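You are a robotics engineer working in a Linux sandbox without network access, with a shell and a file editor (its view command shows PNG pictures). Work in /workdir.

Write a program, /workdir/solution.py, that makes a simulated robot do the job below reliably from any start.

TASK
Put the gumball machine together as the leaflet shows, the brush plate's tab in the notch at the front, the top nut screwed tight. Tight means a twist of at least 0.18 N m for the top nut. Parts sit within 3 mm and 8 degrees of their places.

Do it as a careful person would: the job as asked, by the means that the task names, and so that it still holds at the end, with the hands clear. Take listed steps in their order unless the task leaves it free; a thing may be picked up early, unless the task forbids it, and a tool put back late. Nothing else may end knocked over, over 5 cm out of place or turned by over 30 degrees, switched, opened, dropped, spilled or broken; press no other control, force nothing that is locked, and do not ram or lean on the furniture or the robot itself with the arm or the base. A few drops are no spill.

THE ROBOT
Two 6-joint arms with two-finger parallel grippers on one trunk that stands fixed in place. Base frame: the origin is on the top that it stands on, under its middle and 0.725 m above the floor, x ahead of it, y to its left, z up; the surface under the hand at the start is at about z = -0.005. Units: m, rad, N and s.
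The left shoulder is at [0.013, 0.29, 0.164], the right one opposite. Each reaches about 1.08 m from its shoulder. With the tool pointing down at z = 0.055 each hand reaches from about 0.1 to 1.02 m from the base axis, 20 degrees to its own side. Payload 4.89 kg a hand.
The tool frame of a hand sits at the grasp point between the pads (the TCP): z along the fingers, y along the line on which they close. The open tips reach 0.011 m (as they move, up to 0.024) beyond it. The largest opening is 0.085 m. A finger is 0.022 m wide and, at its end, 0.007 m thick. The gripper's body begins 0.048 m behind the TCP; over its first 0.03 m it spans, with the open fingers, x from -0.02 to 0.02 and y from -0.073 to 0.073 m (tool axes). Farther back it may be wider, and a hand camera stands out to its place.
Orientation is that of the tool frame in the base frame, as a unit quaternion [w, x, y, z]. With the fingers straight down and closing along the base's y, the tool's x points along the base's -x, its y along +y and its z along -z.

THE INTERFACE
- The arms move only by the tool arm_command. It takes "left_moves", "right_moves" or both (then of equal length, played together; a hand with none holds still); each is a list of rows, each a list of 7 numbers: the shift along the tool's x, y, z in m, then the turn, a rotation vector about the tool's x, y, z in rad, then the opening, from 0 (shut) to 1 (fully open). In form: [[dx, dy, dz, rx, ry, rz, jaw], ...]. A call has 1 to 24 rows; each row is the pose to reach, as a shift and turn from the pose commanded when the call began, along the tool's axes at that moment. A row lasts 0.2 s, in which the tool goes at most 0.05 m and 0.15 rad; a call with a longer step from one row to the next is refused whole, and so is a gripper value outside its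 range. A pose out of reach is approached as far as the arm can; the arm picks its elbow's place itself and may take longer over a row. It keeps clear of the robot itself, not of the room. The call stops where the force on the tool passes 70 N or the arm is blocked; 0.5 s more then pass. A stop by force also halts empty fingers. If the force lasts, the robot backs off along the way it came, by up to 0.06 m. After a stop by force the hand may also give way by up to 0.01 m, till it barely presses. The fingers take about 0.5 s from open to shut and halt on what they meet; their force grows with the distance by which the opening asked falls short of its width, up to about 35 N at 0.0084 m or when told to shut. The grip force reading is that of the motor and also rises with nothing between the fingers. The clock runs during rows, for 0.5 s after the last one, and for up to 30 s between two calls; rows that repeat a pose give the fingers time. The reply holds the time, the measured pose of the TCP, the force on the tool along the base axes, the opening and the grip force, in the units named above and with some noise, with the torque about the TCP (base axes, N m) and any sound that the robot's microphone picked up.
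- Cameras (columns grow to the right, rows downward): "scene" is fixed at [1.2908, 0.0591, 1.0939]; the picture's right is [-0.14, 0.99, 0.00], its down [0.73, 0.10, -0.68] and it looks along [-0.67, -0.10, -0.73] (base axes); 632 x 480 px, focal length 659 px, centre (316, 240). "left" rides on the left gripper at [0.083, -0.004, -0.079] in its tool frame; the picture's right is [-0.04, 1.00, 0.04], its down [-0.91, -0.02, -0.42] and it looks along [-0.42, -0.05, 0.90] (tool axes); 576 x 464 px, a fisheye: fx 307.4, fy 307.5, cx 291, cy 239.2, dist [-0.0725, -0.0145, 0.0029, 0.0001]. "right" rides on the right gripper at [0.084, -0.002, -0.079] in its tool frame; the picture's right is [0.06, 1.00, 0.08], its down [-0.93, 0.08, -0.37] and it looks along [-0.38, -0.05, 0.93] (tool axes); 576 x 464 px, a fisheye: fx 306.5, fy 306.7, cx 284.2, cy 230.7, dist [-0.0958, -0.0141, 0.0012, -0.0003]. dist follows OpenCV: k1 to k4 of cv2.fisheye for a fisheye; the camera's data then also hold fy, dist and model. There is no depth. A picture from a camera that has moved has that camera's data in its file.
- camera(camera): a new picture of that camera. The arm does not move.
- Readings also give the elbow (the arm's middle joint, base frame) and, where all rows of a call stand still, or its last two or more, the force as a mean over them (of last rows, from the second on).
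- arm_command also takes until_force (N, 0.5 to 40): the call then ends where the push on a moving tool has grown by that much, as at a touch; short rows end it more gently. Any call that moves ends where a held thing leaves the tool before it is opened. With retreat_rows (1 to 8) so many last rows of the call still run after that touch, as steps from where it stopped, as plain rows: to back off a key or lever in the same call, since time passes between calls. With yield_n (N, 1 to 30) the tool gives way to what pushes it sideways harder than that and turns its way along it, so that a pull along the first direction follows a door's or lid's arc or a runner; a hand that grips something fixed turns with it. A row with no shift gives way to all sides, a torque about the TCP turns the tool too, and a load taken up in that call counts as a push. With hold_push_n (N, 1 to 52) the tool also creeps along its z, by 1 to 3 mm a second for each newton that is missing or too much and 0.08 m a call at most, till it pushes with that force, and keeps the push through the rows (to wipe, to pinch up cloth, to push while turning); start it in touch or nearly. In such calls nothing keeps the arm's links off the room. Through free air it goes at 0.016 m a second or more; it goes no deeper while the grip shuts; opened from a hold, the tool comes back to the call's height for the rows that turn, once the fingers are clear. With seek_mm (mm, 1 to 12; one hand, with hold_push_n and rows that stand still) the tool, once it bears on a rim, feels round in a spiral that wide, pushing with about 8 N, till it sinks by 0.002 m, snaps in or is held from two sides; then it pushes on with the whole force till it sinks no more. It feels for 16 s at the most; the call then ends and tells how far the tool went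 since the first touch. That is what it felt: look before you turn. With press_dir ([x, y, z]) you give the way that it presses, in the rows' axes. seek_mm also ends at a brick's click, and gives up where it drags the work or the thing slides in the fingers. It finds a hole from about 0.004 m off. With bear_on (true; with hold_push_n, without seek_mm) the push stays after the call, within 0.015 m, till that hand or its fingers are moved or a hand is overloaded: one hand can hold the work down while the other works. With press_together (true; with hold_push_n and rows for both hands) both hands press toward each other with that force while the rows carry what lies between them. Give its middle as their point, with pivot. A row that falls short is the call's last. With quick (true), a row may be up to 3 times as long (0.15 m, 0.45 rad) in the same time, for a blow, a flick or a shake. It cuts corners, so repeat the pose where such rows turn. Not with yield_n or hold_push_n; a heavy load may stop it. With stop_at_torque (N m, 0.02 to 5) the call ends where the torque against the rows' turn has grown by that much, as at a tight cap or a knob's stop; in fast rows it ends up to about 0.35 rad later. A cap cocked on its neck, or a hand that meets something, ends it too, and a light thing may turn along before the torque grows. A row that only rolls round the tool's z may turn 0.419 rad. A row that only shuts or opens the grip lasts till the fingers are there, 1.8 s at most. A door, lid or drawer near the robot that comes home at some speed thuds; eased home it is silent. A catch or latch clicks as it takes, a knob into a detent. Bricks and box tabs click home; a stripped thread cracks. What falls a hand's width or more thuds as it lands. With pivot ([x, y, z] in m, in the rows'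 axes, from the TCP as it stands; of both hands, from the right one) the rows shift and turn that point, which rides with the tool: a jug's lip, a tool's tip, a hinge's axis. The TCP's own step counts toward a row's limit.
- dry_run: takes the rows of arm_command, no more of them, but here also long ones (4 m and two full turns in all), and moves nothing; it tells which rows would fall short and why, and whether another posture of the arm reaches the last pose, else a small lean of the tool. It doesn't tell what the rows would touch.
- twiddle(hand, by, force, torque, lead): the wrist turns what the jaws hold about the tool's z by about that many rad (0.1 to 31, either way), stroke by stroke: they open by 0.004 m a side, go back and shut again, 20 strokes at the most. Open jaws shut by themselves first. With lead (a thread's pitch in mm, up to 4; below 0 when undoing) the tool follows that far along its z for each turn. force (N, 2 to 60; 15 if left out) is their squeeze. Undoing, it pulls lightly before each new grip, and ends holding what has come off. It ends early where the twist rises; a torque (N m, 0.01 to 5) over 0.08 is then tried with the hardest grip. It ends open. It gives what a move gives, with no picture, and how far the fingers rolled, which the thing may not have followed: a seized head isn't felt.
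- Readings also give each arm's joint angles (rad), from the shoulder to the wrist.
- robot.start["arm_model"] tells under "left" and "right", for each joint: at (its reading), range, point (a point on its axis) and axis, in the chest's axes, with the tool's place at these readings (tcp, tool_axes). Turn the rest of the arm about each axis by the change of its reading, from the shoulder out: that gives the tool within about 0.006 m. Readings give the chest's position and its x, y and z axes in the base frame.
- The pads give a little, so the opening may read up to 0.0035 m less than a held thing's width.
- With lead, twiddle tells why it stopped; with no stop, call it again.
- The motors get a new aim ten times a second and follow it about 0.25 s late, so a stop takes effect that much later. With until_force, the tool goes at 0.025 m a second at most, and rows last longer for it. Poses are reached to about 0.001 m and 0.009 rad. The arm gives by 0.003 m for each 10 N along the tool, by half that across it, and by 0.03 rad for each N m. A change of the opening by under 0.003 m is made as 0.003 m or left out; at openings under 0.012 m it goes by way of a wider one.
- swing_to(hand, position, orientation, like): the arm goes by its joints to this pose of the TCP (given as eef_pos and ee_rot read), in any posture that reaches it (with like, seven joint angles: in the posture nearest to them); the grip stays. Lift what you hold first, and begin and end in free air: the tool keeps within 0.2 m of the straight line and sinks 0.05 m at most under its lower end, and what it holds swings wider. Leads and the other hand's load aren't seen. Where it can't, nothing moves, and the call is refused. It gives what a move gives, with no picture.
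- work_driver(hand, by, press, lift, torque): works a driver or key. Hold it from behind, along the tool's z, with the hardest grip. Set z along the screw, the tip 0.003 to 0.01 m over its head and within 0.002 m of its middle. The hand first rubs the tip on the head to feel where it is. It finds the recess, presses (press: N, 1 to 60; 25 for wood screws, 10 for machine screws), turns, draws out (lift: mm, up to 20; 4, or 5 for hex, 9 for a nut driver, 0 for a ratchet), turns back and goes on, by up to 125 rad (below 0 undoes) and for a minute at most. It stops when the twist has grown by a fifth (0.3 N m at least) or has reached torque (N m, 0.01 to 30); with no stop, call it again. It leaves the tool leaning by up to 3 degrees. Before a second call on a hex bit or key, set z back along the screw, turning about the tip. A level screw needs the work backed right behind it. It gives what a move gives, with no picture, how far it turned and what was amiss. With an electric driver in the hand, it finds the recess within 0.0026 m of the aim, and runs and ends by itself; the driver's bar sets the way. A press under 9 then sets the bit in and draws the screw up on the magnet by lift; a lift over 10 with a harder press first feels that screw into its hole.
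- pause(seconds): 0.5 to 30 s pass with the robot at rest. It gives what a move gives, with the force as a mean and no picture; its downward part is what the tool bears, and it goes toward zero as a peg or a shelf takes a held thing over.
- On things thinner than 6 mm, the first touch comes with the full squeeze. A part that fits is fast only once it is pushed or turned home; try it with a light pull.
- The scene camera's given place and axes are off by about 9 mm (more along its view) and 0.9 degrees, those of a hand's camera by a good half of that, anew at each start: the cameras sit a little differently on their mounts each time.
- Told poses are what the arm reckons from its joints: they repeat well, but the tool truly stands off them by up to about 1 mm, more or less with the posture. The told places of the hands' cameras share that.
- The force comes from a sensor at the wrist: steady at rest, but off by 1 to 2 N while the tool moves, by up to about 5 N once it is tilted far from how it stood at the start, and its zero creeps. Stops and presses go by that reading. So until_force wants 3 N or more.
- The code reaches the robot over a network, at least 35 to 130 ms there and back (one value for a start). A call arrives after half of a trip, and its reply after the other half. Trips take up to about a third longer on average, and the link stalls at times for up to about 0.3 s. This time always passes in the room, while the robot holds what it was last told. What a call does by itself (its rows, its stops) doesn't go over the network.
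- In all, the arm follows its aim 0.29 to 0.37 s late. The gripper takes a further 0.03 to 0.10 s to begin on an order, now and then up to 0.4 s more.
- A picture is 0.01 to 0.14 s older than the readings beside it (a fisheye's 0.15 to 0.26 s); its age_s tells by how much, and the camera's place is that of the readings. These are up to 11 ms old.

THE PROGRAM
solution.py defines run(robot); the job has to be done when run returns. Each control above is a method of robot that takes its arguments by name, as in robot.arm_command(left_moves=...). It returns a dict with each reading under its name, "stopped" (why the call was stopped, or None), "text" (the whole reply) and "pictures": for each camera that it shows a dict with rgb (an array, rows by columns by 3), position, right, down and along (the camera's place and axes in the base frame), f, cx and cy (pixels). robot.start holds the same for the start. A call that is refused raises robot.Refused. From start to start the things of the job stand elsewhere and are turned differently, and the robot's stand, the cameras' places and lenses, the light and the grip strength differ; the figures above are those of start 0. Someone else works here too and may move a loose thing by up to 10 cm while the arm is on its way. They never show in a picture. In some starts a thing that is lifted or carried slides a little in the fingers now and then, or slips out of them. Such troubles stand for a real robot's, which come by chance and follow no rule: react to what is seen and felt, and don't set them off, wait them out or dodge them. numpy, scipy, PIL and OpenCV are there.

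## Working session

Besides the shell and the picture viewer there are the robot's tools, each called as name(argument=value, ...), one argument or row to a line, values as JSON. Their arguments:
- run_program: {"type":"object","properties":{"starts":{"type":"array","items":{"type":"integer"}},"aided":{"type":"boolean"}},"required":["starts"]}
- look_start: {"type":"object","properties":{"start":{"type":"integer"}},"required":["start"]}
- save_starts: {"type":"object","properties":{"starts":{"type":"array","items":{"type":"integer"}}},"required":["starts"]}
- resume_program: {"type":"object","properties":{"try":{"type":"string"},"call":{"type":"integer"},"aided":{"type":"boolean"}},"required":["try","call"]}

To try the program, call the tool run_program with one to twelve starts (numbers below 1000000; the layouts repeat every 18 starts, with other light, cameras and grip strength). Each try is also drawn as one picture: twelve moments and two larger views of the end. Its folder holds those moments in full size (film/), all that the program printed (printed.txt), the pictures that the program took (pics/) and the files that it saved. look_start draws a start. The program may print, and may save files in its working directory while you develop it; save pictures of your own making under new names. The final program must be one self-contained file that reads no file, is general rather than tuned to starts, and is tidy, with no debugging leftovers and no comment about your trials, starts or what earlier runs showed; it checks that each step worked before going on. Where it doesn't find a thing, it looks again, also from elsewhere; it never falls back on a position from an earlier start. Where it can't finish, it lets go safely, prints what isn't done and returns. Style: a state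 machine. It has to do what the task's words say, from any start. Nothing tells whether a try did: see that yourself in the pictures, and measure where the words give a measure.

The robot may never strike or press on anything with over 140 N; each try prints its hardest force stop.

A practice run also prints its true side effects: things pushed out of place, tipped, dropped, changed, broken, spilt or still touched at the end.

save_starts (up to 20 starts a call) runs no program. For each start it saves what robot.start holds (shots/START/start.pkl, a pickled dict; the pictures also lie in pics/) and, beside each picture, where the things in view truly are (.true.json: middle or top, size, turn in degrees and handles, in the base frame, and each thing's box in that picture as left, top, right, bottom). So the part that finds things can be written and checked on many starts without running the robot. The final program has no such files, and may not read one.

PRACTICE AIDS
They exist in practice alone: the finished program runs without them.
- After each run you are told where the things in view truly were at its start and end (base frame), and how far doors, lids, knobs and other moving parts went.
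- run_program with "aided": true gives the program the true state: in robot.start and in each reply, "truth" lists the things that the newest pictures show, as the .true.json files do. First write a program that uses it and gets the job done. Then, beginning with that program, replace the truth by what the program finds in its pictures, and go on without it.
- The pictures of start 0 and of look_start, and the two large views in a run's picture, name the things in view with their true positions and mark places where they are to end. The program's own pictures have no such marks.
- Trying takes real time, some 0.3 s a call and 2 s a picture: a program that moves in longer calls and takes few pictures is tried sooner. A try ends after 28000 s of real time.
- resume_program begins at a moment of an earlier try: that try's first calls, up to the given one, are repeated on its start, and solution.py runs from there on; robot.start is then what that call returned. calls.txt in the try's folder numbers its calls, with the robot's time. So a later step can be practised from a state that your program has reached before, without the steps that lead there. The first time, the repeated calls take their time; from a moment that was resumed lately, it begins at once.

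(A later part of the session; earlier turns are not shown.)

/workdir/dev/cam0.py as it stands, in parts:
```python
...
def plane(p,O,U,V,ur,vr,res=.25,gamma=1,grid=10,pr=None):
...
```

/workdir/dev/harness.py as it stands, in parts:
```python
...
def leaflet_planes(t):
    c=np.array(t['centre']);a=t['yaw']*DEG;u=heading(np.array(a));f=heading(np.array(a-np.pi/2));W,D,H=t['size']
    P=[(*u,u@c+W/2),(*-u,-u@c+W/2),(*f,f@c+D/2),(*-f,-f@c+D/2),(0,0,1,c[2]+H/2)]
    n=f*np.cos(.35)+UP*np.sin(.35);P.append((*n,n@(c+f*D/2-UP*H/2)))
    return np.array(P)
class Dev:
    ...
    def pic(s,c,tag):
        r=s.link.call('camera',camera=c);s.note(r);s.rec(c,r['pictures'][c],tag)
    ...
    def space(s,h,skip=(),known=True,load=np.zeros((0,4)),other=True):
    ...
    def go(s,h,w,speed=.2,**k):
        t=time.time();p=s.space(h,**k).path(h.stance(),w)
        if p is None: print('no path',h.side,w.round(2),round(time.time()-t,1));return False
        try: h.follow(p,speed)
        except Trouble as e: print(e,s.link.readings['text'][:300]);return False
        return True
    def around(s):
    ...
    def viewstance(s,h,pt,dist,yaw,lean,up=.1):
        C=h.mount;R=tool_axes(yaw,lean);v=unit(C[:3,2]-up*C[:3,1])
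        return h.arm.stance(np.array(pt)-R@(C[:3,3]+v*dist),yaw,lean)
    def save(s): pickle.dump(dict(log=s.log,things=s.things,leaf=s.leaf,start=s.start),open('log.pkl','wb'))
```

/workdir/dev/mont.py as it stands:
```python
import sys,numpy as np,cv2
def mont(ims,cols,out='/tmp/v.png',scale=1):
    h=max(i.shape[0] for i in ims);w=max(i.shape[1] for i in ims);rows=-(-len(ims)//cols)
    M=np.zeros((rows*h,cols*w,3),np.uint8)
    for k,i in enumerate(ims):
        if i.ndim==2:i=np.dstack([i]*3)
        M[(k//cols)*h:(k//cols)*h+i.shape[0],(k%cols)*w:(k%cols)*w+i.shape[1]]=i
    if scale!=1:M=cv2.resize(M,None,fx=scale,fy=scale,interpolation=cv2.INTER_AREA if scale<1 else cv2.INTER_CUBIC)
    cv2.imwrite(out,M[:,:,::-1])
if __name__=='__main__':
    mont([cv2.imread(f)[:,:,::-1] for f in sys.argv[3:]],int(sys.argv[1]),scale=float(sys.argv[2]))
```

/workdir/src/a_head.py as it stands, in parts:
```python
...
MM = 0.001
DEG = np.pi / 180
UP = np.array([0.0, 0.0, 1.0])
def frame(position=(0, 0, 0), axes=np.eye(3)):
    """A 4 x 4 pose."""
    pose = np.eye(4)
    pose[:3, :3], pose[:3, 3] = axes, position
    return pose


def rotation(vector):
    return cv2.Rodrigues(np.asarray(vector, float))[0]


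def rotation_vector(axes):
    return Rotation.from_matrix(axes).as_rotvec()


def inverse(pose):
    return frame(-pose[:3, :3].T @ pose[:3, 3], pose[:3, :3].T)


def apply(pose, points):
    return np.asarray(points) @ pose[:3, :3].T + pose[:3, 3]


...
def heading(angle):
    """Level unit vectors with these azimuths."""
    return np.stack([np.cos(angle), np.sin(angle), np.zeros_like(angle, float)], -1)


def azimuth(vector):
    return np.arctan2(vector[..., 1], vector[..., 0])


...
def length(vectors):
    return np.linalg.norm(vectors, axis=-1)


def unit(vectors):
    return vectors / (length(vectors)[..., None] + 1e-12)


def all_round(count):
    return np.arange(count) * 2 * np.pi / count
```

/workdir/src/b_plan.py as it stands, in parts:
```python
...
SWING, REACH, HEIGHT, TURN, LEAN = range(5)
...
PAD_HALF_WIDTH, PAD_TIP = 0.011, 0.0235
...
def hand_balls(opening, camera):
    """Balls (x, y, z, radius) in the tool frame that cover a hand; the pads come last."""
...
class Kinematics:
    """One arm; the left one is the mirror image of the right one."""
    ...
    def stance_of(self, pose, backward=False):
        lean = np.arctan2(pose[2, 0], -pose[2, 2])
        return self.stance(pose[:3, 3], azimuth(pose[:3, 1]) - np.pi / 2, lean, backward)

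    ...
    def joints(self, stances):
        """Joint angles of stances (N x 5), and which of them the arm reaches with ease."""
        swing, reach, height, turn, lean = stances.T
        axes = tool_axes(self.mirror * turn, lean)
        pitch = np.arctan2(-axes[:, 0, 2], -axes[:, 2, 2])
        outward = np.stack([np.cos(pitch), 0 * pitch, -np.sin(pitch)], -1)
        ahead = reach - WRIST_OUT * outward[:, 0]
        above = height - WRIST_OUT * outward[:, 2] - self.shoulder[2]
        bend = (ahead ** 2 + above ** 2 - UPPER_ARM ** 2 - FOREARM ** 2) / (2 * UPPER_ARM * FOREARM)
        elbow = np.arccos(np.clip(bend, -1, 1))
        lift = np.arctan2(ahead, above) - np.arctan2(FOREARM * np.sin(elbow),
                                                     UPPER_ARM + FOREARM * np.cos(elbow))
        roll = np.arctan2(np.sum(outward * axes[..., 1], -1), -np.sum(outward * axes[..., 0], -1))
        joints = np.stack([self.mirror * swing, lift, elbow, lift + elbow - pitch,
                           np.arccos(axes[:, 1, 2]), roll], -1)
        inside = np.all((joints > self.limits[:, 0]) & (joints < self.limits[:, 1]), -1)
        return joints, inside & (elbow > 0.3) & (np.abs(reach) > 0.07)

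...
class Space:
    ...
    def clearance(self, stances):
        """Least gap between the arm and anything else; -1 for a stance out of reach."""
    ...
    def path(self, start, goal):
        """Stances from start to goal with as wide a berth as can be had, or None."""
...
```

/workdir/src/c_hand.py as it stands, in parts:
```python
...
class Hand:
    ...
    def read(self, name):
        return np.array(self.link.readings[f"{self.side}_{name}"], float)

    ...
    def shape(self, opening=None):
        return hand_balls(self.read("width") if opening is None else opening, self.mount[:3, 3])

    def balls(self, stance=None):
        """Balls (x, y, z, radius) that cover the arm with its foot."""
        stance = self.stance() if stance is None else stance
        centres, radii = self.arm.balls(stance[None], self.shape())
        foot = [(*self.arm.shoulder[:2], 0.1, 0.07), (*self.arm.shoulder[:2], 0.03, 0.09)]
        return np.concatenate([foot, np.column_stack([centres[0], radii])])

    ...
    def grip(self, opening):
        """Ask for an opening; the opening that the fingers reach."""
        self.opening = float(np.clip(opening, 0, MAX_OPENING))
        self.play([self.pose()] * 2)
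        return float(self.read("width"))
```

resume_program(
  try="006_start6",
  call=108,
  aided=true,
)

```text
start 6: the program ran to its end; ended at 309 s after 4 calls; force stops 0; side effects: none; picture: runs/007_start6/film.png
truly, at the start (base frame, m): candy wheel middle [0.766, -0.24, 0.008], turned 168.0 degrees; brush plate middle [0.643, 0.028, 0.003], turned -16.0 degrees; rod sleeve middle [0.778, -0.092, 0.034], turned 170.0 degrees; gasket middle [0.573, -0.559, -0.002], turned 88.0 degrees; globe middle [0.666, 0.158, 0.052], turned -12.0 degrees; gumball machine lid middle [0.606, -0.377, 0.01], turned 14.0 degrees; top nut middle [0.443, -0.095, 0.006], turned 174.0 degrees; gumball machine base middle [0.623, -0.177, 0.108], turned 103.0 degrees; thumb nut middle [0.512, 0.372, 0.008], turned -56.0 degrees; leaflet middle [0.291, -0.401, 0.123], turned 91.0 degrees; scrap tray middle [0.664, 0.387, 0.006], turned 75.0 degrees; thumb nut middle [0.523, 0.438, 0.008], turned 44.0 degrees; thumb nut middle [0.531, 0.502, 0.008], turned -18.0 degrees
truly, at the end (base frame, m): candy wheel middle [0.766, -0.24, 0.008], turned 168.0 degrees; brush plate middle [0.643, 0.028, 0.003], turned -16.0 degrees; rod sleeve middle [0.778, -0.092, 0.034], turned 170.0 degrees; gasket middle [0.573, -0.559, -0.002], turned 88.0 degrees; globe middle [0.666, 0.158, 0.052], turned -12.0 degrees; gumball machine lid middle [0.606, -0.377, 0.01], turned 14.0 degrees; top nut middle [0.443, -0.095, 0.006], turned 174.0 degrees; gumball machine base middle [0.623, -0.177, 0.108], turned 103.0 degrees; thumb nut middle [0.512, 0.372, 0.008], turned -56.0 degrees; leaflet middle [0.357, 0.59, 0.123], turned 84.0 degrees; scrap tray middle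 [0.664, 0.387, 0.006], turned 75.0 degrees; thumb nut middle [0.523, 0.438, 0.008], turned 44.0 degrees; thumb nut middle [0.531, 0.502, 0.008], turned -18.0 degrees
gasket {'name': 'gasket', 'centre': [0.573, -0.559, -0.002], 'size': [0.109, 0.109, 0.008], 'yaw': 88.0, 'tilt': 0, 'foot_top_z': [-0.006, 0.002]} [ 7 23  8 47] [0.00475598 0.02875439 0.03646618 0.03780247]
candy wheel {'name': 'candy wheel', 'centre': [0.766, -0.24, 0.008], 'size': [0.083, 0.083, 0.027], 'yaw': 168.0, 'tilt': 0, 'foot_top_z': [-0.006, 0.022]} [44  7 48 46] [-0.0136486  -0.01360946  0.00365712  0.00417477]
gumball machine base {'name': 'gumball machine base', 'centre': [0.623, -0.177, 0.108], 'size': [0.132, 0.144, 0.227], 'yaw': 103.0, 'tilt': 0, 'foot_top_z': [-0.006, 0.221]} [47  7  8 48] [0.07149748 0.0721938  0.07429892 0.07652076]
[[ 0.93  0.63  0.22  2.21  1.08]
 [ 0.87  0.51  0.32 -0.01  0.96]
 [ 0.14  0.42  0.5  -2.93  0.44]]
[[ 0.93  0.84  1.62  3.31  2.36 -2.58]
 [ 0.92  0.72  1.74  2.98  2.55 -2.18]
 [ 0.91  0.55  1.82  2.38  2.62 -1.58]
 [ 0.9   0.44  1.8   1.77  2.53 -1.01]
 [ 0.89  0.39  1.77  1.4   2.33 -0.63]
 [ 0.89  0.34  1.76  1.21  2.08 -0.38]
 [ 0.88  0.29  1.78  1.12  1.83 -0.18]
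 [ 0.87  0.24  1.81  1.09  1.56  0.  ]]
right hand would fall short: row 3, 4, 5, 6, 7, 8, 9, 10, 11, 12 (row 3: the arm would meet the robot's body; short by 0.015 m and 0.052 rad; another posture of the arm reaches the last pose)
the right arm fell short
['time: 308.9', 'right_eef_pos: [0.5209, 0.0738, 0.1159]', 'right_ee_rot: [0.09, 0.847, -0.153, 0.501]', 'right_force: [1.1, 1.1, 0.8]', 'right_moment: [-0.12, 0.19, -0.18]', 'right_width: 0.0851', 'right_grasp_force: 0.0', 'right_joint angles: [0.922, 0.7, 0.0, 1.756, 2.939, 2.566, -2.128]', 'right_elbow: [0.2201, -0.1981, 0.489]', "right hand out of reach, approached as far as the arm can: row 4 (row 4: the arm would meet the robot's body; short by 0.022 m and 0.087 rad)", "right joints allow a turn about the tool's z of: [0.0, 0.0]", 'chest position: [-0.0001, 0.0, 0.1642]', 'chest axes: [[1.0, 0.0, 0.0], [0.0, 1.0, 0.0], [0.0, 0.0, 1.0]]']
```

```bash
cd /workdir; cat > src/d_view.py <<'E'

# ---------------------------------------------------------------------------------------------
# Pictures
# ---------------------------------------------------------------------------------------------

def told_pose(picture):
    axes = np.column_stack([picture["right"], picture["down"], picture["along"]])
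    return frame(picture["position"], Rotation.from_matrix(axes).as_matrix())


def sample(image, pixels, method=cv2.INTER_LINEAR):
    """The image's values at pixels (any shape x 2); zero outside of it."""
    flat = np.reshape(pixels, (-1, 2)).astype(np.float32)
    padded = np.pad(flat, ((0, -len(flat) % 512 or 512), (0, 0))).reshape(-1, 512, 2)
    values = cv2.remap(image, padded, None, method).reshape(-1, *image.shape[2:])
    return values[:len(flat)].reshape(*np.shape(pixels)[:-1], *image.shape[2:])


class Lens:
    """A camera's optics, and the correction to the pose that is told for it."""

    def __init__(self, picture):
        self.focal = np.array([picture["f"], picture.get("fy", picture["f"])])
        self.centre = np.array([picture["cx"], picture["cy"]])
        self.fisheye = picture.get("model") == "fisheye"
        self.terms = np.append(picture["dist"][::-1], 1) if self.fisheye else None
        self.correction = np.eye(4)
        height, width = picture["rgb"].shape[:2]
        self.all_rays = self.rays(np.stack(np.meshgrid(np.arange(width), np.arange(height)), -1))

    def bent(self, angle):
        if self.fisheye:
            angle = np.minimum(angle, 1.4)
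            return angle * np.polyval(self.terms, angle ** 2)
        return np.tan(np.minimum(angle, 1.5))

    def pixels(self, points):
        aside = length(points[..., :2]) + 1e-12
        scale = self.bent(np.arctan2(aside, points[..., 2])) / aside
        return self.centre + self.focal * points[..., :2] * scale[..., None]

    def rays(self, pixels):
        flat = (pixels - self.centre) / self.focal
        angles = np.linspace(0, 1.4, 1000)
        angle = np.interp(length(flat), np.maximum.accumulate(self.bent(angles)), angles)[..., None]
        return np.concatenate([unit(flat) * np.sin(angle), np.cos(angle)], -1)


class View:
    """One picture, with the place that it was taken from."""

    def __init__(self, picture, lens):
        self.rgb, self.lens, self.told = np.ascontiguousarray(picture["rgb"], np.uint8), lens, told_pose(picture)
        self.clear = np.ones(self.rgb.shape[:2], np.uint8)
        if lens.fisheye:
            self.clear[lens.all_rays[..., 2] < np.cos(1.0)] = 0

    @property
    def pose(self):
        return self.told @ self.lens.correction

    @property
    def eye(self):
        return self.pose[:3, 3]

    def pixels(self, points):
        return self.lens.pixels(apply(inverse(self.pose), points))

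    def rays(self, pixels):
        return self.lens.rays(np.asarray(pixels, float)) @ self.pose[:3, :3].T

    def hide_balls(self, balls):
        """Leave out the pixels that look at these balls."""
        centres = apply(inverse(self.pose), balls[:, :3])
        limits = np.sqrt(np.maximum(1 - (balls[:, 3] / length(centres)) ** 2, 0))
        hidden = np.any(self.lens.all_rays[2::4, 2::4] @ unit(centres).T > limits, -1)
        self.clear[cv2.resize(hidden.astype(np.uint8), self.clear.shape[::-1]) > 0] = 0

    def hide_solid(self, corners):
        """Leave out the pixels that look at a convex body."""
        between = np.linspace(corners[:, None], corners[None], 4).reshape(-1, 3)
        cv2.fillConvexPoly(self.clear, cv2.convexHull(np.rint(self.pixels(between)).astype(np.int32)), 0)


def least_squares(residuals, guess, spread, tolerance, rounds=4):
    """Gauss-Newton with Cauchy weights; spread tells how far from zero each unknown may lie."""
    values = np.array(guess, float)
    for _ in range(rounds):
        errors = residuals(values)
        slopes = np.column_stack([(residuals(values + step) - errors) / 1e-6
                                  for step in 1e-6 * np.eye(len(values))])
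        weighted = slopes.T / (tolerance ** 2 + errors ** 2)
        values -= np.linalg.solve(weighted @ slopes + np.diag(spread ** -2.0),
                                  weighted @ errors + values / spread ** 2)
    return values


def small_pose(values):
    return frame(values[:3], rotation(values[3:6]))


def keypoints(view):
    """Rays (camera frame) and descriptors of the marks that a view shows when laid flat."""
    span = np.linspace(-1.5, 1.5, 840)
    ground = np.stack([*np.meshgrid(span, -span), np.full((len(span),) * 2, -1.0)], -1)
    ground = (ground @ view.told[:3, :3]).astype(np.float32)
    pixels = view.lens.pixels(ground)
    grey = sample(cv2.cvtColor(view.rgb, cv2.COLOR_RGB2GRAY), pixels, cv2.INTER_CUBIC)
    clear = cv2.erode(sample(view.clear, pixels, cv2.INTER_NEAREST), np.ones((15, 15)))
    marks, descriptors = cv2.SIFT_create(2500, contrastThreshold=0.03,
                                         enable_precise_upscale=True).detectAndCompute(grey, clear)
    return unit(sample(ground, np.reshape([mark.pt for mark in marks], (-1, 2)))), descriptors


def calibrate(views):
    """Set a hand camera's correction so that the rays to the same marks meet in all its views."""
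    marks = [keypoints(view) for view in views]
    matches = []
    for first, second in itertools.combinations(range(len(views)), 2):
        (rays, descriptors), (other_rays, other_descriptors) = marks[first], marks[second]
        if min(len(rays), len(other_rays)) > 1:
            matches += [(first, second, *rays[best.queryIdx], *other_rays[best.trainIdx])
                        for best, rival in cv2.BFMatcher().knnMatch(descriptors, other_descriptors, k=2)
                        if best.distance < 0.75 * rival.distance]
    matches = np.reshape(matches, (-1, 8))
    told = np.array([view.told for view in views])

    def misses(values):
        poses = (told @ small_pose(values))[matches[:, :2].astype(int)]
        rays = np.einsum("npij,npj->npi", poses[..., :3, :3], matches[:, 2:].reshape(-1, 2, 3))
        normals = np.cross((poses[:, 1, :3, 3] - poses[:, 0, :3, 3])[:, None], rays)
        return np.sum(normals[:, 0] * rays[:, 1], -1) / length(length(normals))

    values, spread = np.zeros(6), np.repeat([4 * MM, 0.5 * DEG], 3)
    matches = matches[np.abs(misses(values)) < 0.06]
    for tolerance in (0.02, 0.006, 0.002, 0.001):
        values = least_squares(misses, values, spread, tolerance)
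    views[0].lens.correction = small_pose(values)
    return np.sum(np.abs(misses(values)) < 0.002)

E
cat > dev/off.py <<'E'
import pickle,sys,glob,time,os;sys.path.insert(0,'/workdir/dev')
from mont import *
for f in sorted(glob.glob('/workdir/src/*.py')): exec(compile(open(f).read(),f,'exec'))
np.set_printoptions(precision=4,suppress=True,linewidth=170)
def toolpose(p,h=None):
    r=p['readings'];h=h or p['cam'];return frame(r[h+'_eef_pos'],Rotation.from_quat(np.roll(r[h+'_ee_rot'],-1)).as_matrix())
E
cat > /tmp/a.py <<'E'
exec(open('dev/off.py').read())
D=pickle.load(open('runs/006_start6/log.pkl','rb'))
k=Kinematics('right',D['start'])
T=frame([0.5209, 0.0738, 0.1159],Rotation.from_quat(np.roll([0.09, 0.847, -0.153, 0.501],-1)).as_matrix())
c,r=k.balls(k.stance_of(T)[None],hand_balls(.085,[.08,0,-.078]));c=c[0]
for i in range(31,41):
    g=length(c[13:28]-c[i])-r[i]-r[13:28];print(i,13+g.argmin(),g.min().round(4),end=' | ')
print()
for cam in('left','right'):
    lens=Lens(D['start']['pictures'][cam])
    for sel in (lambda p:p['tag'] in('start','around'),lambda p:p['tag'] in('around'),lambda p:p['tag'] not in('start','around')):
        V=[View(p,lens) for p in D['log'] if p['cam']==cam and sel(p)]
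        if not V: continue
        for v in V: v.clear[cv2.blur(v.rgb.max(2),(5,5))<35]=0
        t=time.time();n=calibrate(V);print(cam,len(V),n,lens.correction[:3,3]*1e3,rotation_vector(lens.correction[:3,:3])/DEG,time.time()-t)
    g=D['start']['pictures'][cam]['rgb'].max(2);a=np.arccos(lens.all_rays[...,2])
    print([(x,int(np.percentile(g[abs(a-x)<.003],90))) for x in np.arange(.96,1.14,.02).round(2)])
for i in range(18):
  s=pickle.load(open(f'shots/{i}/start.pkl','rb'))
  for cam in('left','right'):
    lens=Lens(s['pictures'][cam]);g=cv2.blur(s['pictures'][cam]['rgb'].max(2),(3,3));a=np.arccos(lens.all_rays[...,2]);print(np.percentile(a[g>40],99.9).round(3),end=' ')
E
python3 /tmp/a.py
```

```text
31 27 0.023 | 32 27 0.0094 | 33 27 0.0042 | 34 27 0.0105 | 35 26 0.0244 | 36 25 0.0563 | 37 26 0.0559 | 38 25 0.0679 | 39 25 0.0115 | 40 26 0.105 | 
left 6 3399 [ 1.1186 -0.8147 -1.6406] [0.2259 0.3317 0.3316] 1.1455597877502441
left 5 3316 [ 1.4935 -1.8394 -0.626 ] [0.2273 0.3229 0.333 ] 0.933347225189209
[(np.float64(0.96), 209), (np.float64(0.98), 214), (np.float64(1.0), 222), (np.float64(1.02), 230), (np.float64(1.04), 240), (np.float64(1.06), 240), (np.float64(1.08), 240), (np.float64(1.1), 243), (np.float64(1.12), 207)]
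right 6 4808 [ 2.0384 -1.1528 -0.4554] [-0.1299  0.2705 -0.4306] 1.1401689052581787
right 5 4144 [ 1.9715 -3.4538  1.6137] [-0.1252  0.2772 -0.4343] 0.9694311618804932
right 26 810 [ 1.0811 -2.4366 -1.6631] [-0.1467  0.2367 -0.5281] 2.808985948562622
[(np.float64(0.96), 154), (np.float64(0.98), 154), (np.float64(1.0), 149), (np.float64(1.02), 153), (np.float64(1.04), 153), (np.float64(1.06), 164), (np.float64(1.08), 185), (np.float64(1.1), 168), (np.float64(1.12), 128)]
1.123 1.122 1.121 1.123 1.124 1.124 1.123 1.126 1.125 1.125 1.13 1.126 1.124 1.124 1.123 1.123 1.125 1.12 1.123 1.128 1.126 1.125 1.126 1.13 1.121 1.122 1.123 1.123 1.123 1.126 1.122 1.122 1.125 1.126 1.127 1.121 
```

```bash
cd /workdir; sed -i 's/np.cos(1.0)\] = 0/np.cos(1.07)] = 0/' src/d_view.py
python3 - <<'E'
s=open('src/b_plan.py').read()
s=s.replace("(elbow > 0.3) & (np.abs(reach) > 0.07)","(elbow > 0.3) & (np.abs(reach) > 0.07) & (joints[:, 4] < 2.46)")
open('src/b_plan.py','w').write(s)
E
cat > /tmp/a.py <<'E'
exec(open('dev/off.py').read())
from cam0 import plane
D=pickle.load(open('runs/006_start6/log.pkl','rb'))
print([(i,p['tag']) for i,p in enumerate(D['log'])][13:])
ims=[]
for cam in('left','right'):
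    lens=Lens(D['start']['pictures'][cam])
    P=[p for p in D['log'] if p['cam']==cam and p['tag'] in('start','around')];V=[View(p,lens) for p in P]
    calibrate(V)
    p=P[3];v=V[3];T=toolpose(p);w=p['readings'][cam+'_width']/2;K=4
    im=cv2.resize((255*(v.rgb/255)**.55).astype(np.uint8),None,fx=K,fy=K,interpolation=cv2.INTER_CUBIC)
    for s in(1,-1):
        for a,b in(((-.011,w,-.025),(-.011,w,.0105)),((-.011,w,.0105),(.011,w,.0105)),((.011,w,.0105),(.011,w+.007,.0105)),((.011,w+.007,.0105),(.011,w+.007,-.025)),((.011,w,.0105),(.011,w,-.025))):
            for u in v.pixels(apply(T,np.linspace(a,b,8)*[1,s,1])): cv2.circle(im,tuple(np.rint((u+.5)*K-.5).astype(int)),1,(255,0,0),-1)
    ims.append(im[260*K:420*K,90*K:490*K])
mont(ims,1)
E
python3 /tmp/a.py
```

```text
[(13, 'around'), (14, 'gumball machine lid 25'), (15, 'gumball machine lid 25'), (16, 'gumball machine lid -30'), (17, 'gumball machine lid -30'), (18, 'gumball machine lid -52'), (19, 'rod sleeve 25'), (20, 'rod sleeve 25'), (21, 'rod sleeve -30'), (22, 'rod sleeve -30'), (23, 'rod sleeve -52'), (24, 'brush plate 25'), (25, 'brush plate 25'), (26, 'brush plate -30'), (27, 'brush plate -30'), (28, 'brush plate -52'), (29, 'top nut 25'), (30, 'top nut 25'), (31, 'top nut -30'), (32, 'top nut -30'), (33, 'top nut -52'), (34, 'globe 25'), (35, 'globe 25'), (36, 'globe -30'), (37, 'globe -30'), (38, 'globe -52'), (39, 'globe 62')]
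```

View /tmp/v.png

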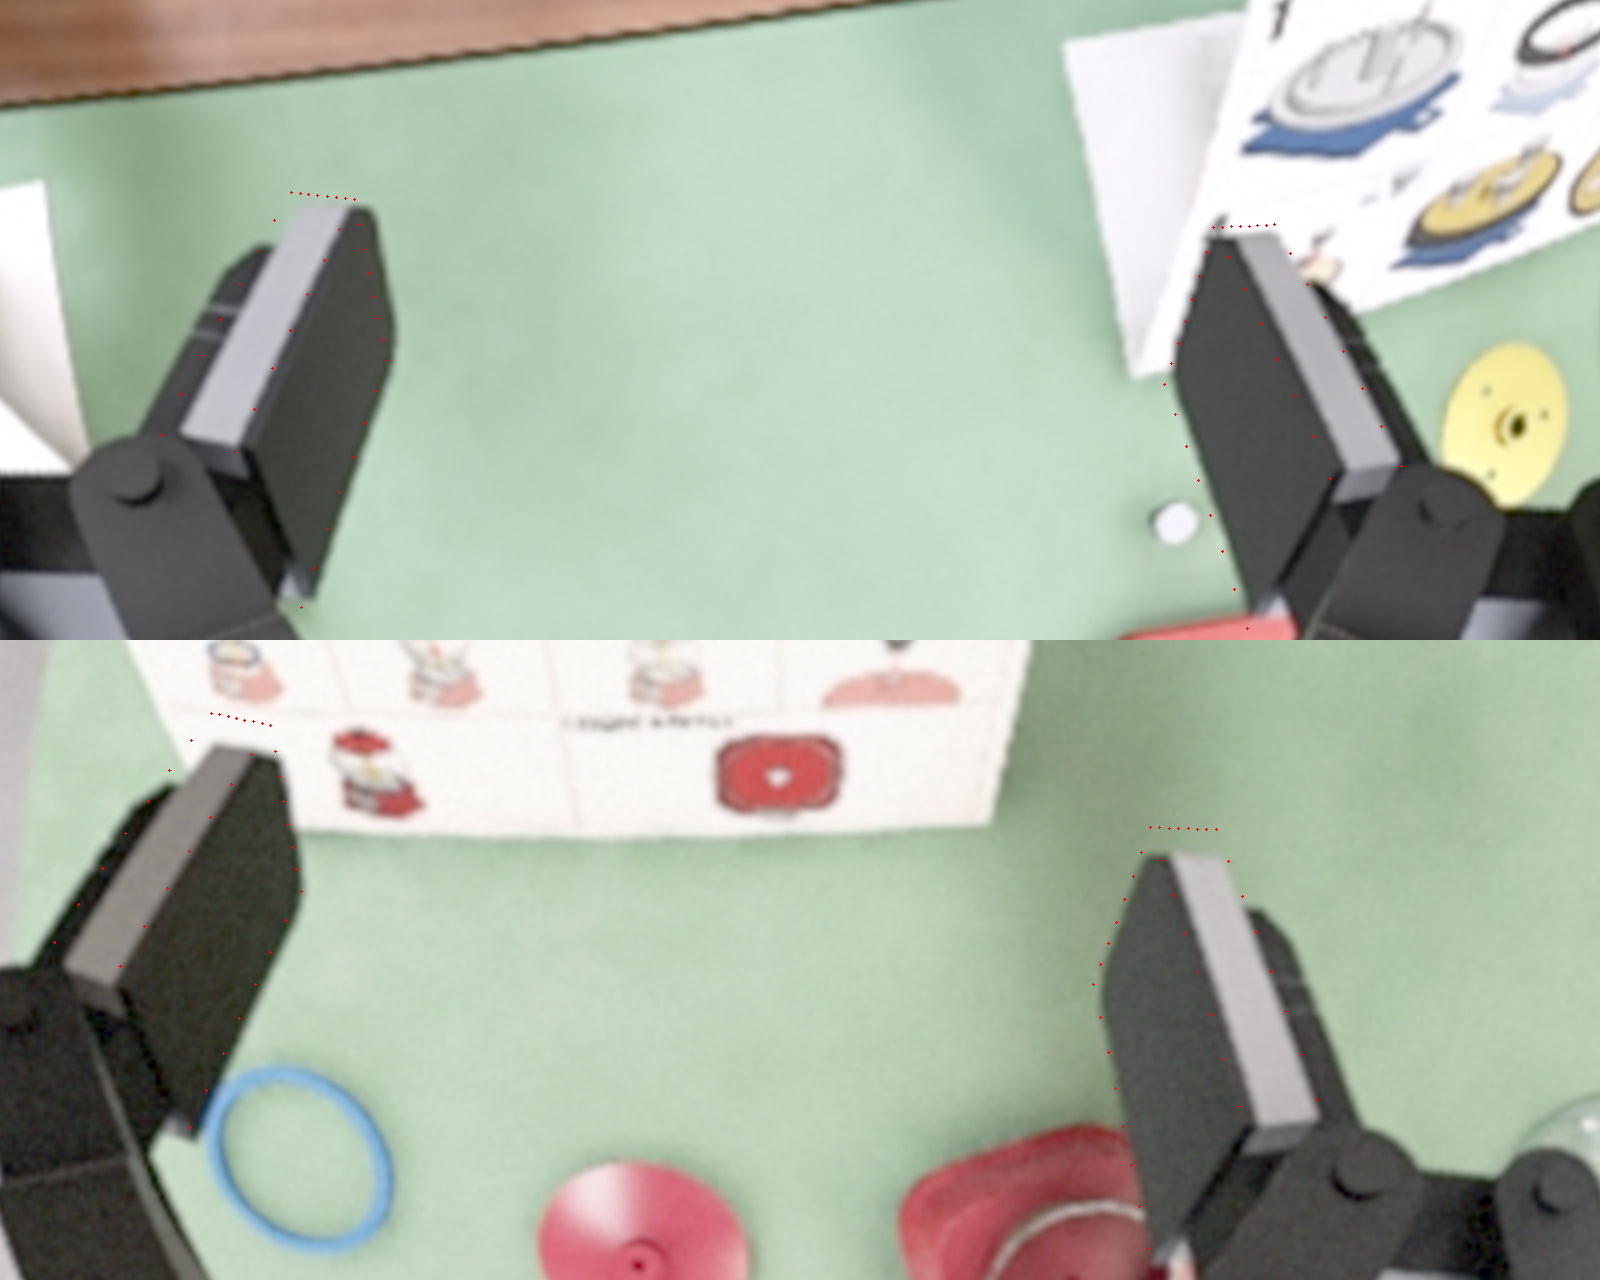

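```bash
cd /workdir; python3 - <<'E'
s=open('src/d_view.py').read()
s=s.replace('''        self.clear = np.ones(self.rgb.shape[:2], np.uint8)
''','''        self.smooth = cv2.GaussianBlur(self.rgb.astype(np.float32), (0, 0), 0.8)
        self.clear = np.ones(self.rgb.shape[:2], np.uint8)
''')
s=s.replace('''def keypoints(view):''','''@dataclass
class Edges:
    """Samples of an outline: points, directions along it and directions out of the thing."""
    points: np.ndarray
    along: np.ndarray
    outward: np.ndarray

    def __add__(self, other):
        return Edges(*map(np.concatenate, zip(vars(self).values(), vars(other).values())))

    def __getitem__(self, chosen):
        return Edges(*(values[chosen] for values in vars(self).values()))

    def seen(self, view, pose):
        """Their pixels, and their outward normals in the picture, with the thing at that pose."""
        pixels, ahead, outside = view.pixels(apply(pose, [
            self.points, self.points + 0.1 * MM * self.along, self.points + 0.1 * MM * self.outward]))
        normals = unit(ahead - pixels) @ [[0, 1], [-1, 0]]
        return pixels, normals * np.sign(np.sum(normals * (outside - pixels), -1, keepdims=True))


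def straight_edge(first, last, outward, count):
    first, last = np.array(first, float), np.array(last, float)
    return Edges(np.linspace(first, last, count + 2)[1:-1], np.tile(unit(last - first), (count, 1)),
                 np.tile(np.array(outward, float), (count, 1)))


def edge_strength(view, pixels, normals, shade):
    """How much the shade (weights of red, green, blue) falls outward; with None, any change."""
    fall = sample(view.smooth, pixels - 0.75 * normals) - sample(view.smooth, pixels + 0.75 * normals)
    strength = length(fall) if shade is None else fall @ np.float32(shade)
    return strength * sample(view.clear, pixels, cv2.INTER_NEAREST)


def nearest_edges(view, pixels, normals, reach, shade):
    """The places of the edges within reach along the normals, and their strengths (0: none)."""
    steps = np.arange(-reach, reach + 0.1, 0.5)
    spots = pixels[:, None] + steps[:, None] * normals[:, None]
    strength = edge_strength(view, spots, normals[:, None], shade)
    before, middle, after = strength[:, :-2], strength[:, 1:-1], strength[:, 2:]
    peaks = np.where((middle >= before) & (middle > after) & (before > 0) & (after > 0), middle, 0)
    best = np.arange(len(pixels)), np.argmax(peaks / (1 + (steps[1:-1] / reach) ** 2), 1)
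    fine = 0.25 * (before - after)[best] / np.minimum((before - 2 * middle + after)[best], -1e-6)
    return spots[:, 1:-1][best] + np.clip(fine, -0.5, 0.5)[:, None] * normals, peaks[best]


def best_shift(view, pixels, normals, reach, shade):
    """The shift of a whole outline, within reach, that lays it on the most edges."""
    best, step = np.zeros(2), 1.5 if reach > 8 else 1.0
    for span in (np.arange(-reach, reach + 0.1, step), np.arange(-1, 1.1, 0.5)):
        shifts = best + np.stack(np.meshgrid(span, span), -1).reshape(-1, 2)
        strength = edge_strength(view, pixels + shifts[:, None], normals, shade)
        best = shifts[np.argmax(np.sqrt(np.maximum(strength, 0)).sum(1))]
    return best


def keypoints(view):''')
s=s.replace('''def calibrate(views):
    """Set a hand camera's correction so that the rays to the same marks meet in all its views."""''','''def calibrate_aim(views):
    """Correct a hand camera's axes so that the rays to the same marks meet in all its views."""''')
s=s.replace('''    views[0].lens.correction = small_pose(values)
    return np.sum(np.abs(misses(values)) < 0.002)
''','''    views[0].lens.correction = frame(axes=rotation(values[3:]))
    return np.sum(np.abs(misses(values)) < 0.002)


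def pad_tip(opening):
    """How far the finger tips reach beyond the TCP; they swing on links of 57 mm."""
    return PAD_TIP - 0.057 + np.sqrt(0.057 ** 2 - (opening / 2 - 0.0052) ** 2)


def calibrate_place(views, mount, opening):
    """Correct a hand camera's place so that it shows the open fingers where they are."""
    lens, tip, side = views[0].lens, pad_tip(opening), PAD_HALF_WIDTH
    blend = View(dict(rgb=np.mean([view.rgb for view in views], 0), position=mount[:3, 3],
                      right=mount[:3, 0], down=mount[:3, 1], along=mount[:3, 2]), lens)
    edges = []
    for y in (opening / 2, -opening / 2):
        edges += [straight_edge((-side, y, tip - 0.034), (-side, y, tip - 0.002), (0, -y, 0), 20),
                  straight_edge((0.002 - side, y, tip), (side - 0.002, y, tip), (0, -y, 0), 12),
                  straight_edge((side - 0.0006, y, tip - 0.0006),
                                (side - 0.0006, y + 0.007 * np.sign(y), tip - 0.0006), (1, 0, 1), 8)]
    edges = sum(edges[1:], edges[0])
    offset = np.zeros(3)
    for reach, tolerance in ((30, 3.0), (8, 1.5), (2, 0.7), (0, 0.4)):
        pixels, normals = edges.seen(blend, frame(offset))
        for finger in (edges.points[:, 1] > 0, edges.points[:, 1] < 0):
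            pixels[finger] += best_shift(blend, pixels[finger], normals[finger], reach, (-1, -1, -1))
        found, strength = nearest_edges(blend, pixels, normals, 2.5, (-1, -1, -1))

        def misses(values):
            return np.sum((blend.pixels(edges.points + values) - found) * normals, -1)[strength > 0]

        offset = least_squares(misses, offset, np.full(3, 5 * MM), tolerance)
    lens.correction[:3, 3] = -offset @ mount[:3, :3]
    return np.sum(np.abs(misses(offset)) < 0.7) / len(edges.points)
''')
open('src/d_view.py','w').write(s)
E
cat >> dev/off.py <<'E'
def load(run,verbose=True):
    D=pickle.load(open(glob.glob(f'/workdir/runs/{run}*/log.pkl')[0],'rb'))
    D['lens']={c:Lens(p) for c,p in D['start']['pictures'].items()}
    D['V']=[View(p,D['lens'][p['cam']]) for p in D['log']]
    for cam in('left','right'):
        I=[i for i,p in enumerate(D['log']) if p['cam']==cam and p['tag'] in('start','around')];V=[D['V'][i] for i in I]
        for v in V: v.clear[cv2.blur(v.rgb.max(2),(5,5))<35]=0
        n=calibrate_aim(V);m=calibrate_place(V,inverse(toolpose(D['log'][I[0]]))@V[0].told,D['log'][I[1]]['readings'][cam+'_width'])
        c=V[0].lens.correction
        if verbose: print(cam,n,m,c[:3,3]*1e3,rotation_vector(c[:3,:3])/DEG)
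    return D
E
cat > /tmp/a.py <<'E'
exec(open('dev/off.py').read())
from cam0 import plane
D=load('006');V=D['V'];th=D['things']
def side(i,n,ur,vr,res,off=(0,0,0),g=5):
    c=np.array(th[n]['centre'])+off;c[2]=-.006;a=azimuth(V[i].eye-c)
    print(i,n,'elev',np.degrees(np.arcsin(unit(V[i].eye-c)[2])),length(V[i].eye-c))
    return plane(D['log'][i],c,heading(a+np.pi/2),UP,ur,vr,res,.8,g,V[i].pixels)
def crop(i,n,r,K):
    u=np.rint(V[i].pixels(np.array(th[n]['centre']))).astype(int);return cv2.resize(V[i].rgb[u[1]-r:u[1]+r,u[0]-r:u[0]+r],None,fx=K,fy=K,interpolation=cv2.INTER_CUBIC)
mont([crop(24,'brush plate',110,2.4),crop(26,'brush plate',110,2.4),crop(28,'brush plate',110,2.4),crop(29,'top nut',55,4.8),crop(33,'top nut',55,4.8),crop(38,'globe',120,2.2)],3)
E
python3 /tmp/a.py
```

```text
left 3643 0.0 [ 0.2921 -0.5893 -3.886 ] [0.2269 0.3323 0.3304]
right 4927 0.0125 [ 0.9294 -2.6567 -0.6076] [-0.1377  0.2799 -0.4336]
```

View /tmp/v.png

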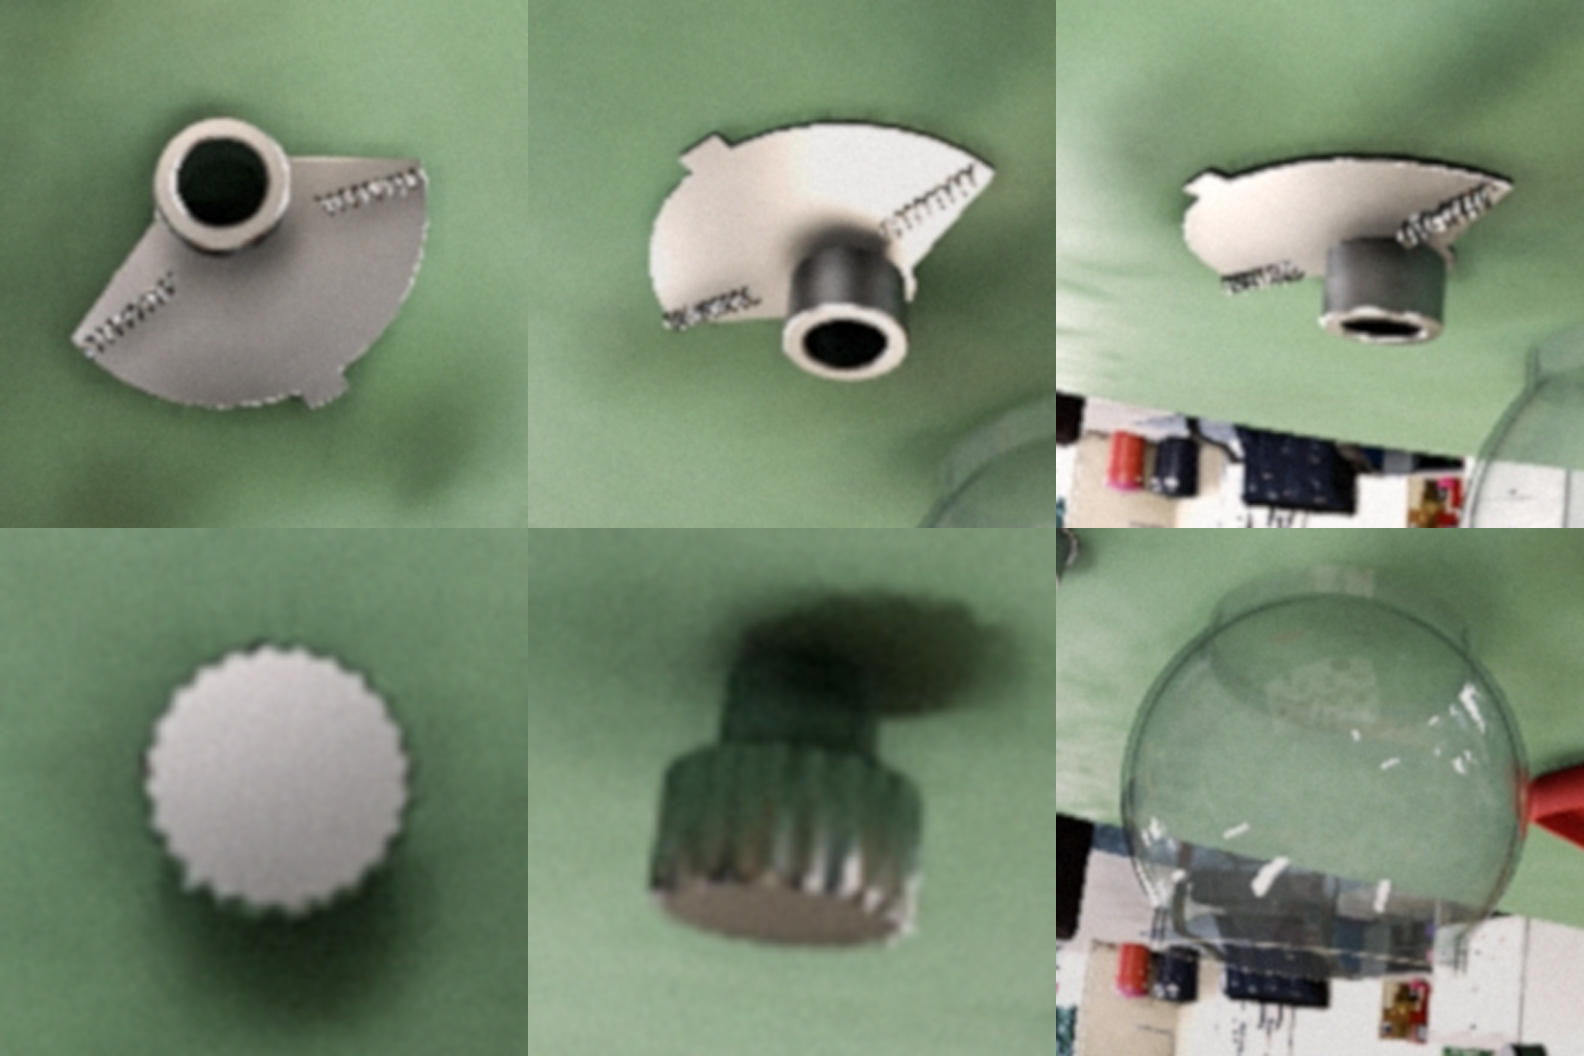

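```bash
cd /workdir; python3 - <<'E'
s=open('src/d_view.py').read()
s=s.replace('''    lens.correction[:3, 3] = -offset @ mount[:3, :3]
    return np.sum(np.abs(misses(offset)) < 0.7) / len(edges.points)
''','''    agreement = np.sum(np.abs(misses(offset)) < 0.7) / len(edges.points)
    lens.correction[:3, 3] = -offset @ mount[:3, :3]
    return agreement
''')
open('src/d_view.py','w').write(s)
E
cat >> dev/off.py <<'E'
from cam0 import plane
def side(D,i,c,ur,vr,res,g=5,gam=.8):
    v=D['V'][i];c=np.array(c,float);a=azimuth(v.eye-c)
    print(i,'elev %.0f dist %.3f'%(np.degrees(np.arcsin(unit(v.eye-c)[2])),length(v.eye-c)))
    return plane(D['log'][i],c,heading(a+np.pi/2),UP,ur,vr,res,gam,g,v.pixels)
def top(D,i,c,a,r,res,g=5,gam=.8):
    return plane(D['log'][i],c,heading(np.array(a)),heading(np.array(a+np.pi/2)),(-r,r),(-r,r),res,gam,g,D['V'][i].pixels)
def crop(v,c,r,K):
    u=v.pixels(np.array(c));return cv2.resize(cv2.getRectSubPix(v.rgb,(2*r,2*r),tuple(map(float,np.rint(u)+.5))),None,fx=K,fy=K,interpolation=cv2.INTER_CUBIC)
E
cat > /tmp/a.py <<'E'
exec(open('dev/off.py').read())
D=load('006');V=D['V'];th=D['things']
c=np.array([.291,-.401,-.006]);a=1*DEG
for i in range(14): print(i,V[i].eye,V[i].pixels(c).round(),end=';')
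ims=[top(D,10,c,a,260,1,50),top(D,10,c+.258*UP,a,260,1,50)]
c2=np.array([.357,.59,-.006]);a2=np.array(-6*DEG)
ims.append(top(D,5,c2,a2,260,1,50))
for i,cc,aa,s in((5,c,a,1),(5,c2,a2,-1),(38,c2,a2,-1)):
    ims.append(plane(D['log'][i],cc+s*.204*heading(np.array(aa+np.pi/2)),heading(np.array(aa)),UP,(-170,170),(-50,290),.654,1,20,V[i].pixels))
mont(ims,3)
E
python3 /tmp/a.py
```

```text
left 3643 0.525 [ 0.2921 -0.5893 -3.886 ] [0.2269 0.3323 0.3304]
right 4927 0.6875 [ 0.9294 -2.6567 -0.6076] [-0.1377  0.2799 -0.4336]
0 [ 0.8073 -0.9812  0.6823] [109. 312.];1 [ 0.5365 -0.3471  0.3464] [279. -55.];2 [0.4649 0.1321 0.3505] [14. 77.];3 [ 0.6027 -0.0155  0.5881] [450. 221.];4 [0.5025 0.0854 0.495 ] [209. -85.];5 [0.3805 0.1796 0.604 ] [ 53. 350.];6 [0.5268 0.1996 0.4941] [146. 334.];7 [0.6696 0.2385 0.5891] [371. 548.];8 [ 0.6938 -0.498   0.5844] [401. 433.];9 [ 0.5758 -0.4024  0.4887] [444.  32.];10 [ 0.4444 -0.3271  0.5987] [235. 264.];11 [ 0.5957 -0.2888  0.4885] [126.  80.];12 [ 0.7305 -0.2304  0.5844] [173. 462.];13 [ 0.8073 -0.9812  0.6823] [109. 312.];
```

View /tmp/v.png

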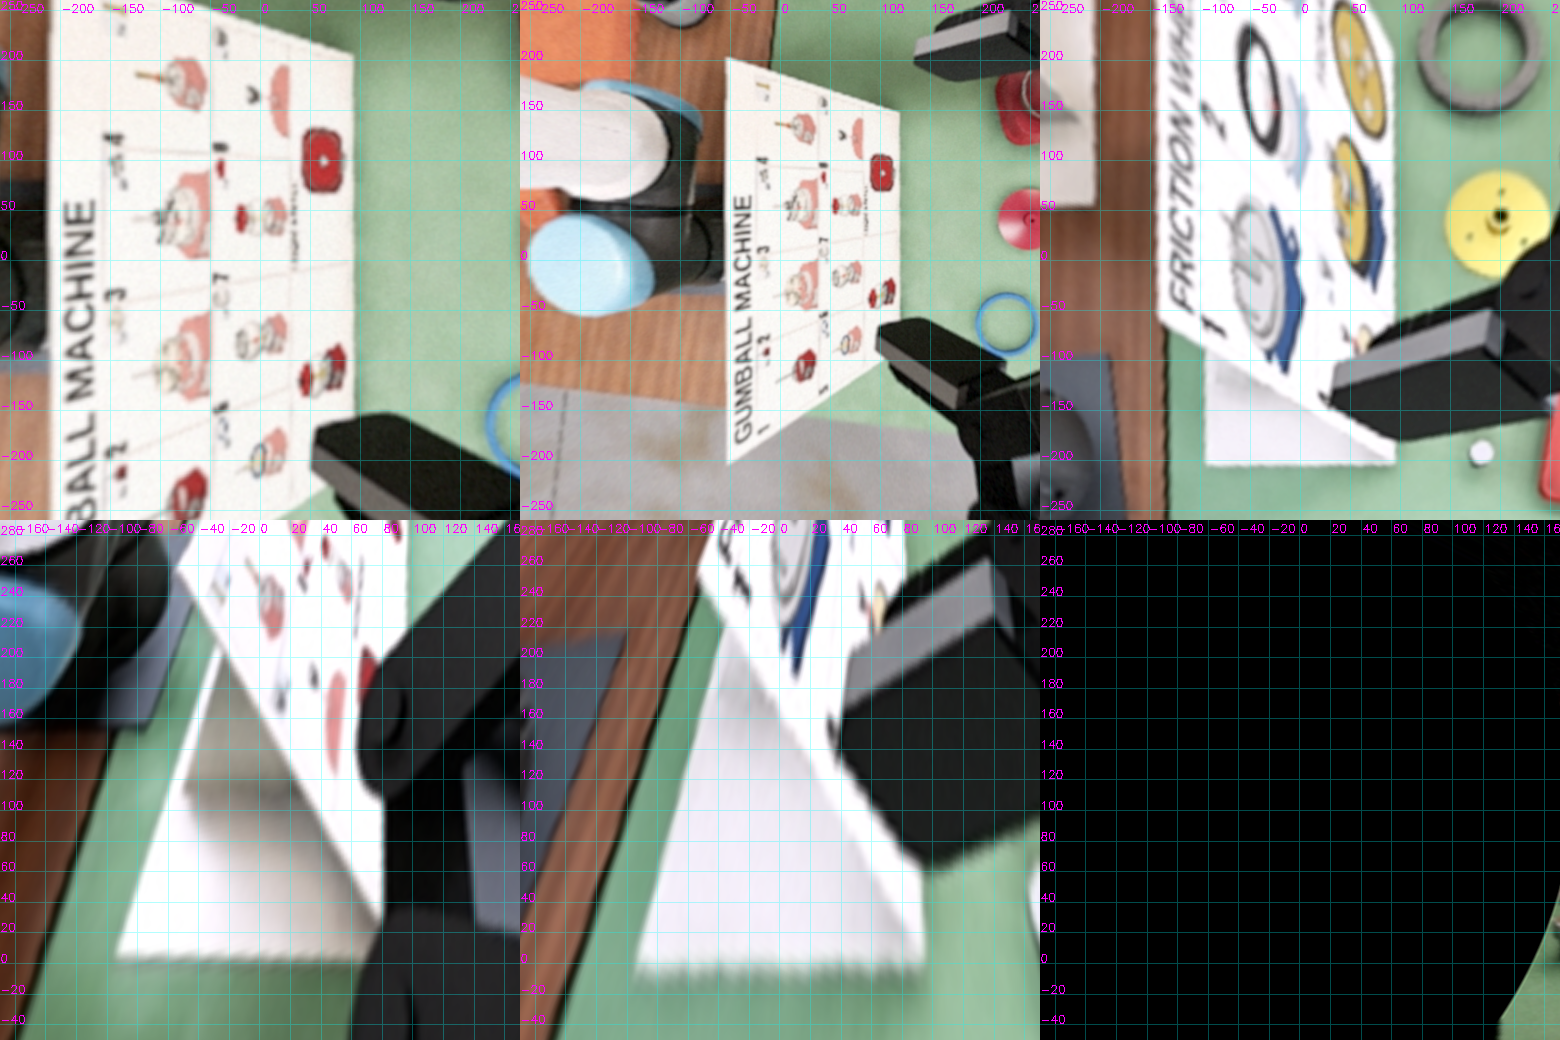

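```bash
cd /workdir; python3 - <<'E'
s=open('dev/harness.py').read()
a=s.index("    P=[(*u");b=s.index("    return np.array(P)")
s=s[:a]+'''    P=[(*u,u@c+W/2),(*-u,-u@c+W/2)];V=c-UP*H/2+np.array([[.229,0],[-.135,.632],[-.229,0]])*W@[f,UP]
    for a in np.radians([0,30,60,90,120,145,171.5]): n=f*np.cos(a)+UP*np.sin(a);P.append((*n,(V@n).max()))
'''+s[b:]
s=s.replace("print(e,s.link.readings['text'][:300]);return False","print(e,[l for l in s.link.readings['text'].split('\\n') if 'reach' in l]);return False")
open('dev/harness.py','w').write(s)
E
cat src/a_head.py src/b_plan.py src/c_hand.py dev/harness.py > solution.py; cat >> solution.py <<'E'
def run(robot):
    d=Dev(robot);t0=time.time();d.around();print('around',time.time()-t0)
    L,R=d.H['left'],d.H['right']
    d.go(L,np.array([.9,.35,.66,0,0]))
    h=R
    for w in (.06,.04,.025,.015,.007,0,.085): print(w,h.grip(w));d.pic('right','jaw')
    for n,dist,dz in(('gasket',.17,0),('candy wheel',.135,0),('gumball machine base',.24,0)):
        t=d.things[n];pt=np.array(t['centre'])+dz*UP
        for lean,cnt in((25,2),(-30,2),(-52,2),(48,2)):
            yaw=all_round(36);W=d.viewstance(h,pt,dist+(.03 if lean>0 else 0),yaw,lean*DEG,.1 if lean<40 else -.3);c=d.space(h).clearance(W)
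            ok=np.flatnonzero(c>.008)
            if not len(ok): print('none',n,lean,c.max());continue
            ok=ok[np.argsort(W[ok,TURN])]
            for i in ([ok[0],ok[-1] if len(ok)<22 else ok[len(ok)//2]] if cnt==2 else [ok[len(ok)//2]]):
                if d.go(h,W[i]): d.pic(h.side,n+' %d'%lean)
    print(time.time()-t0)
    d.save()
E
```

```text
(no output)
```

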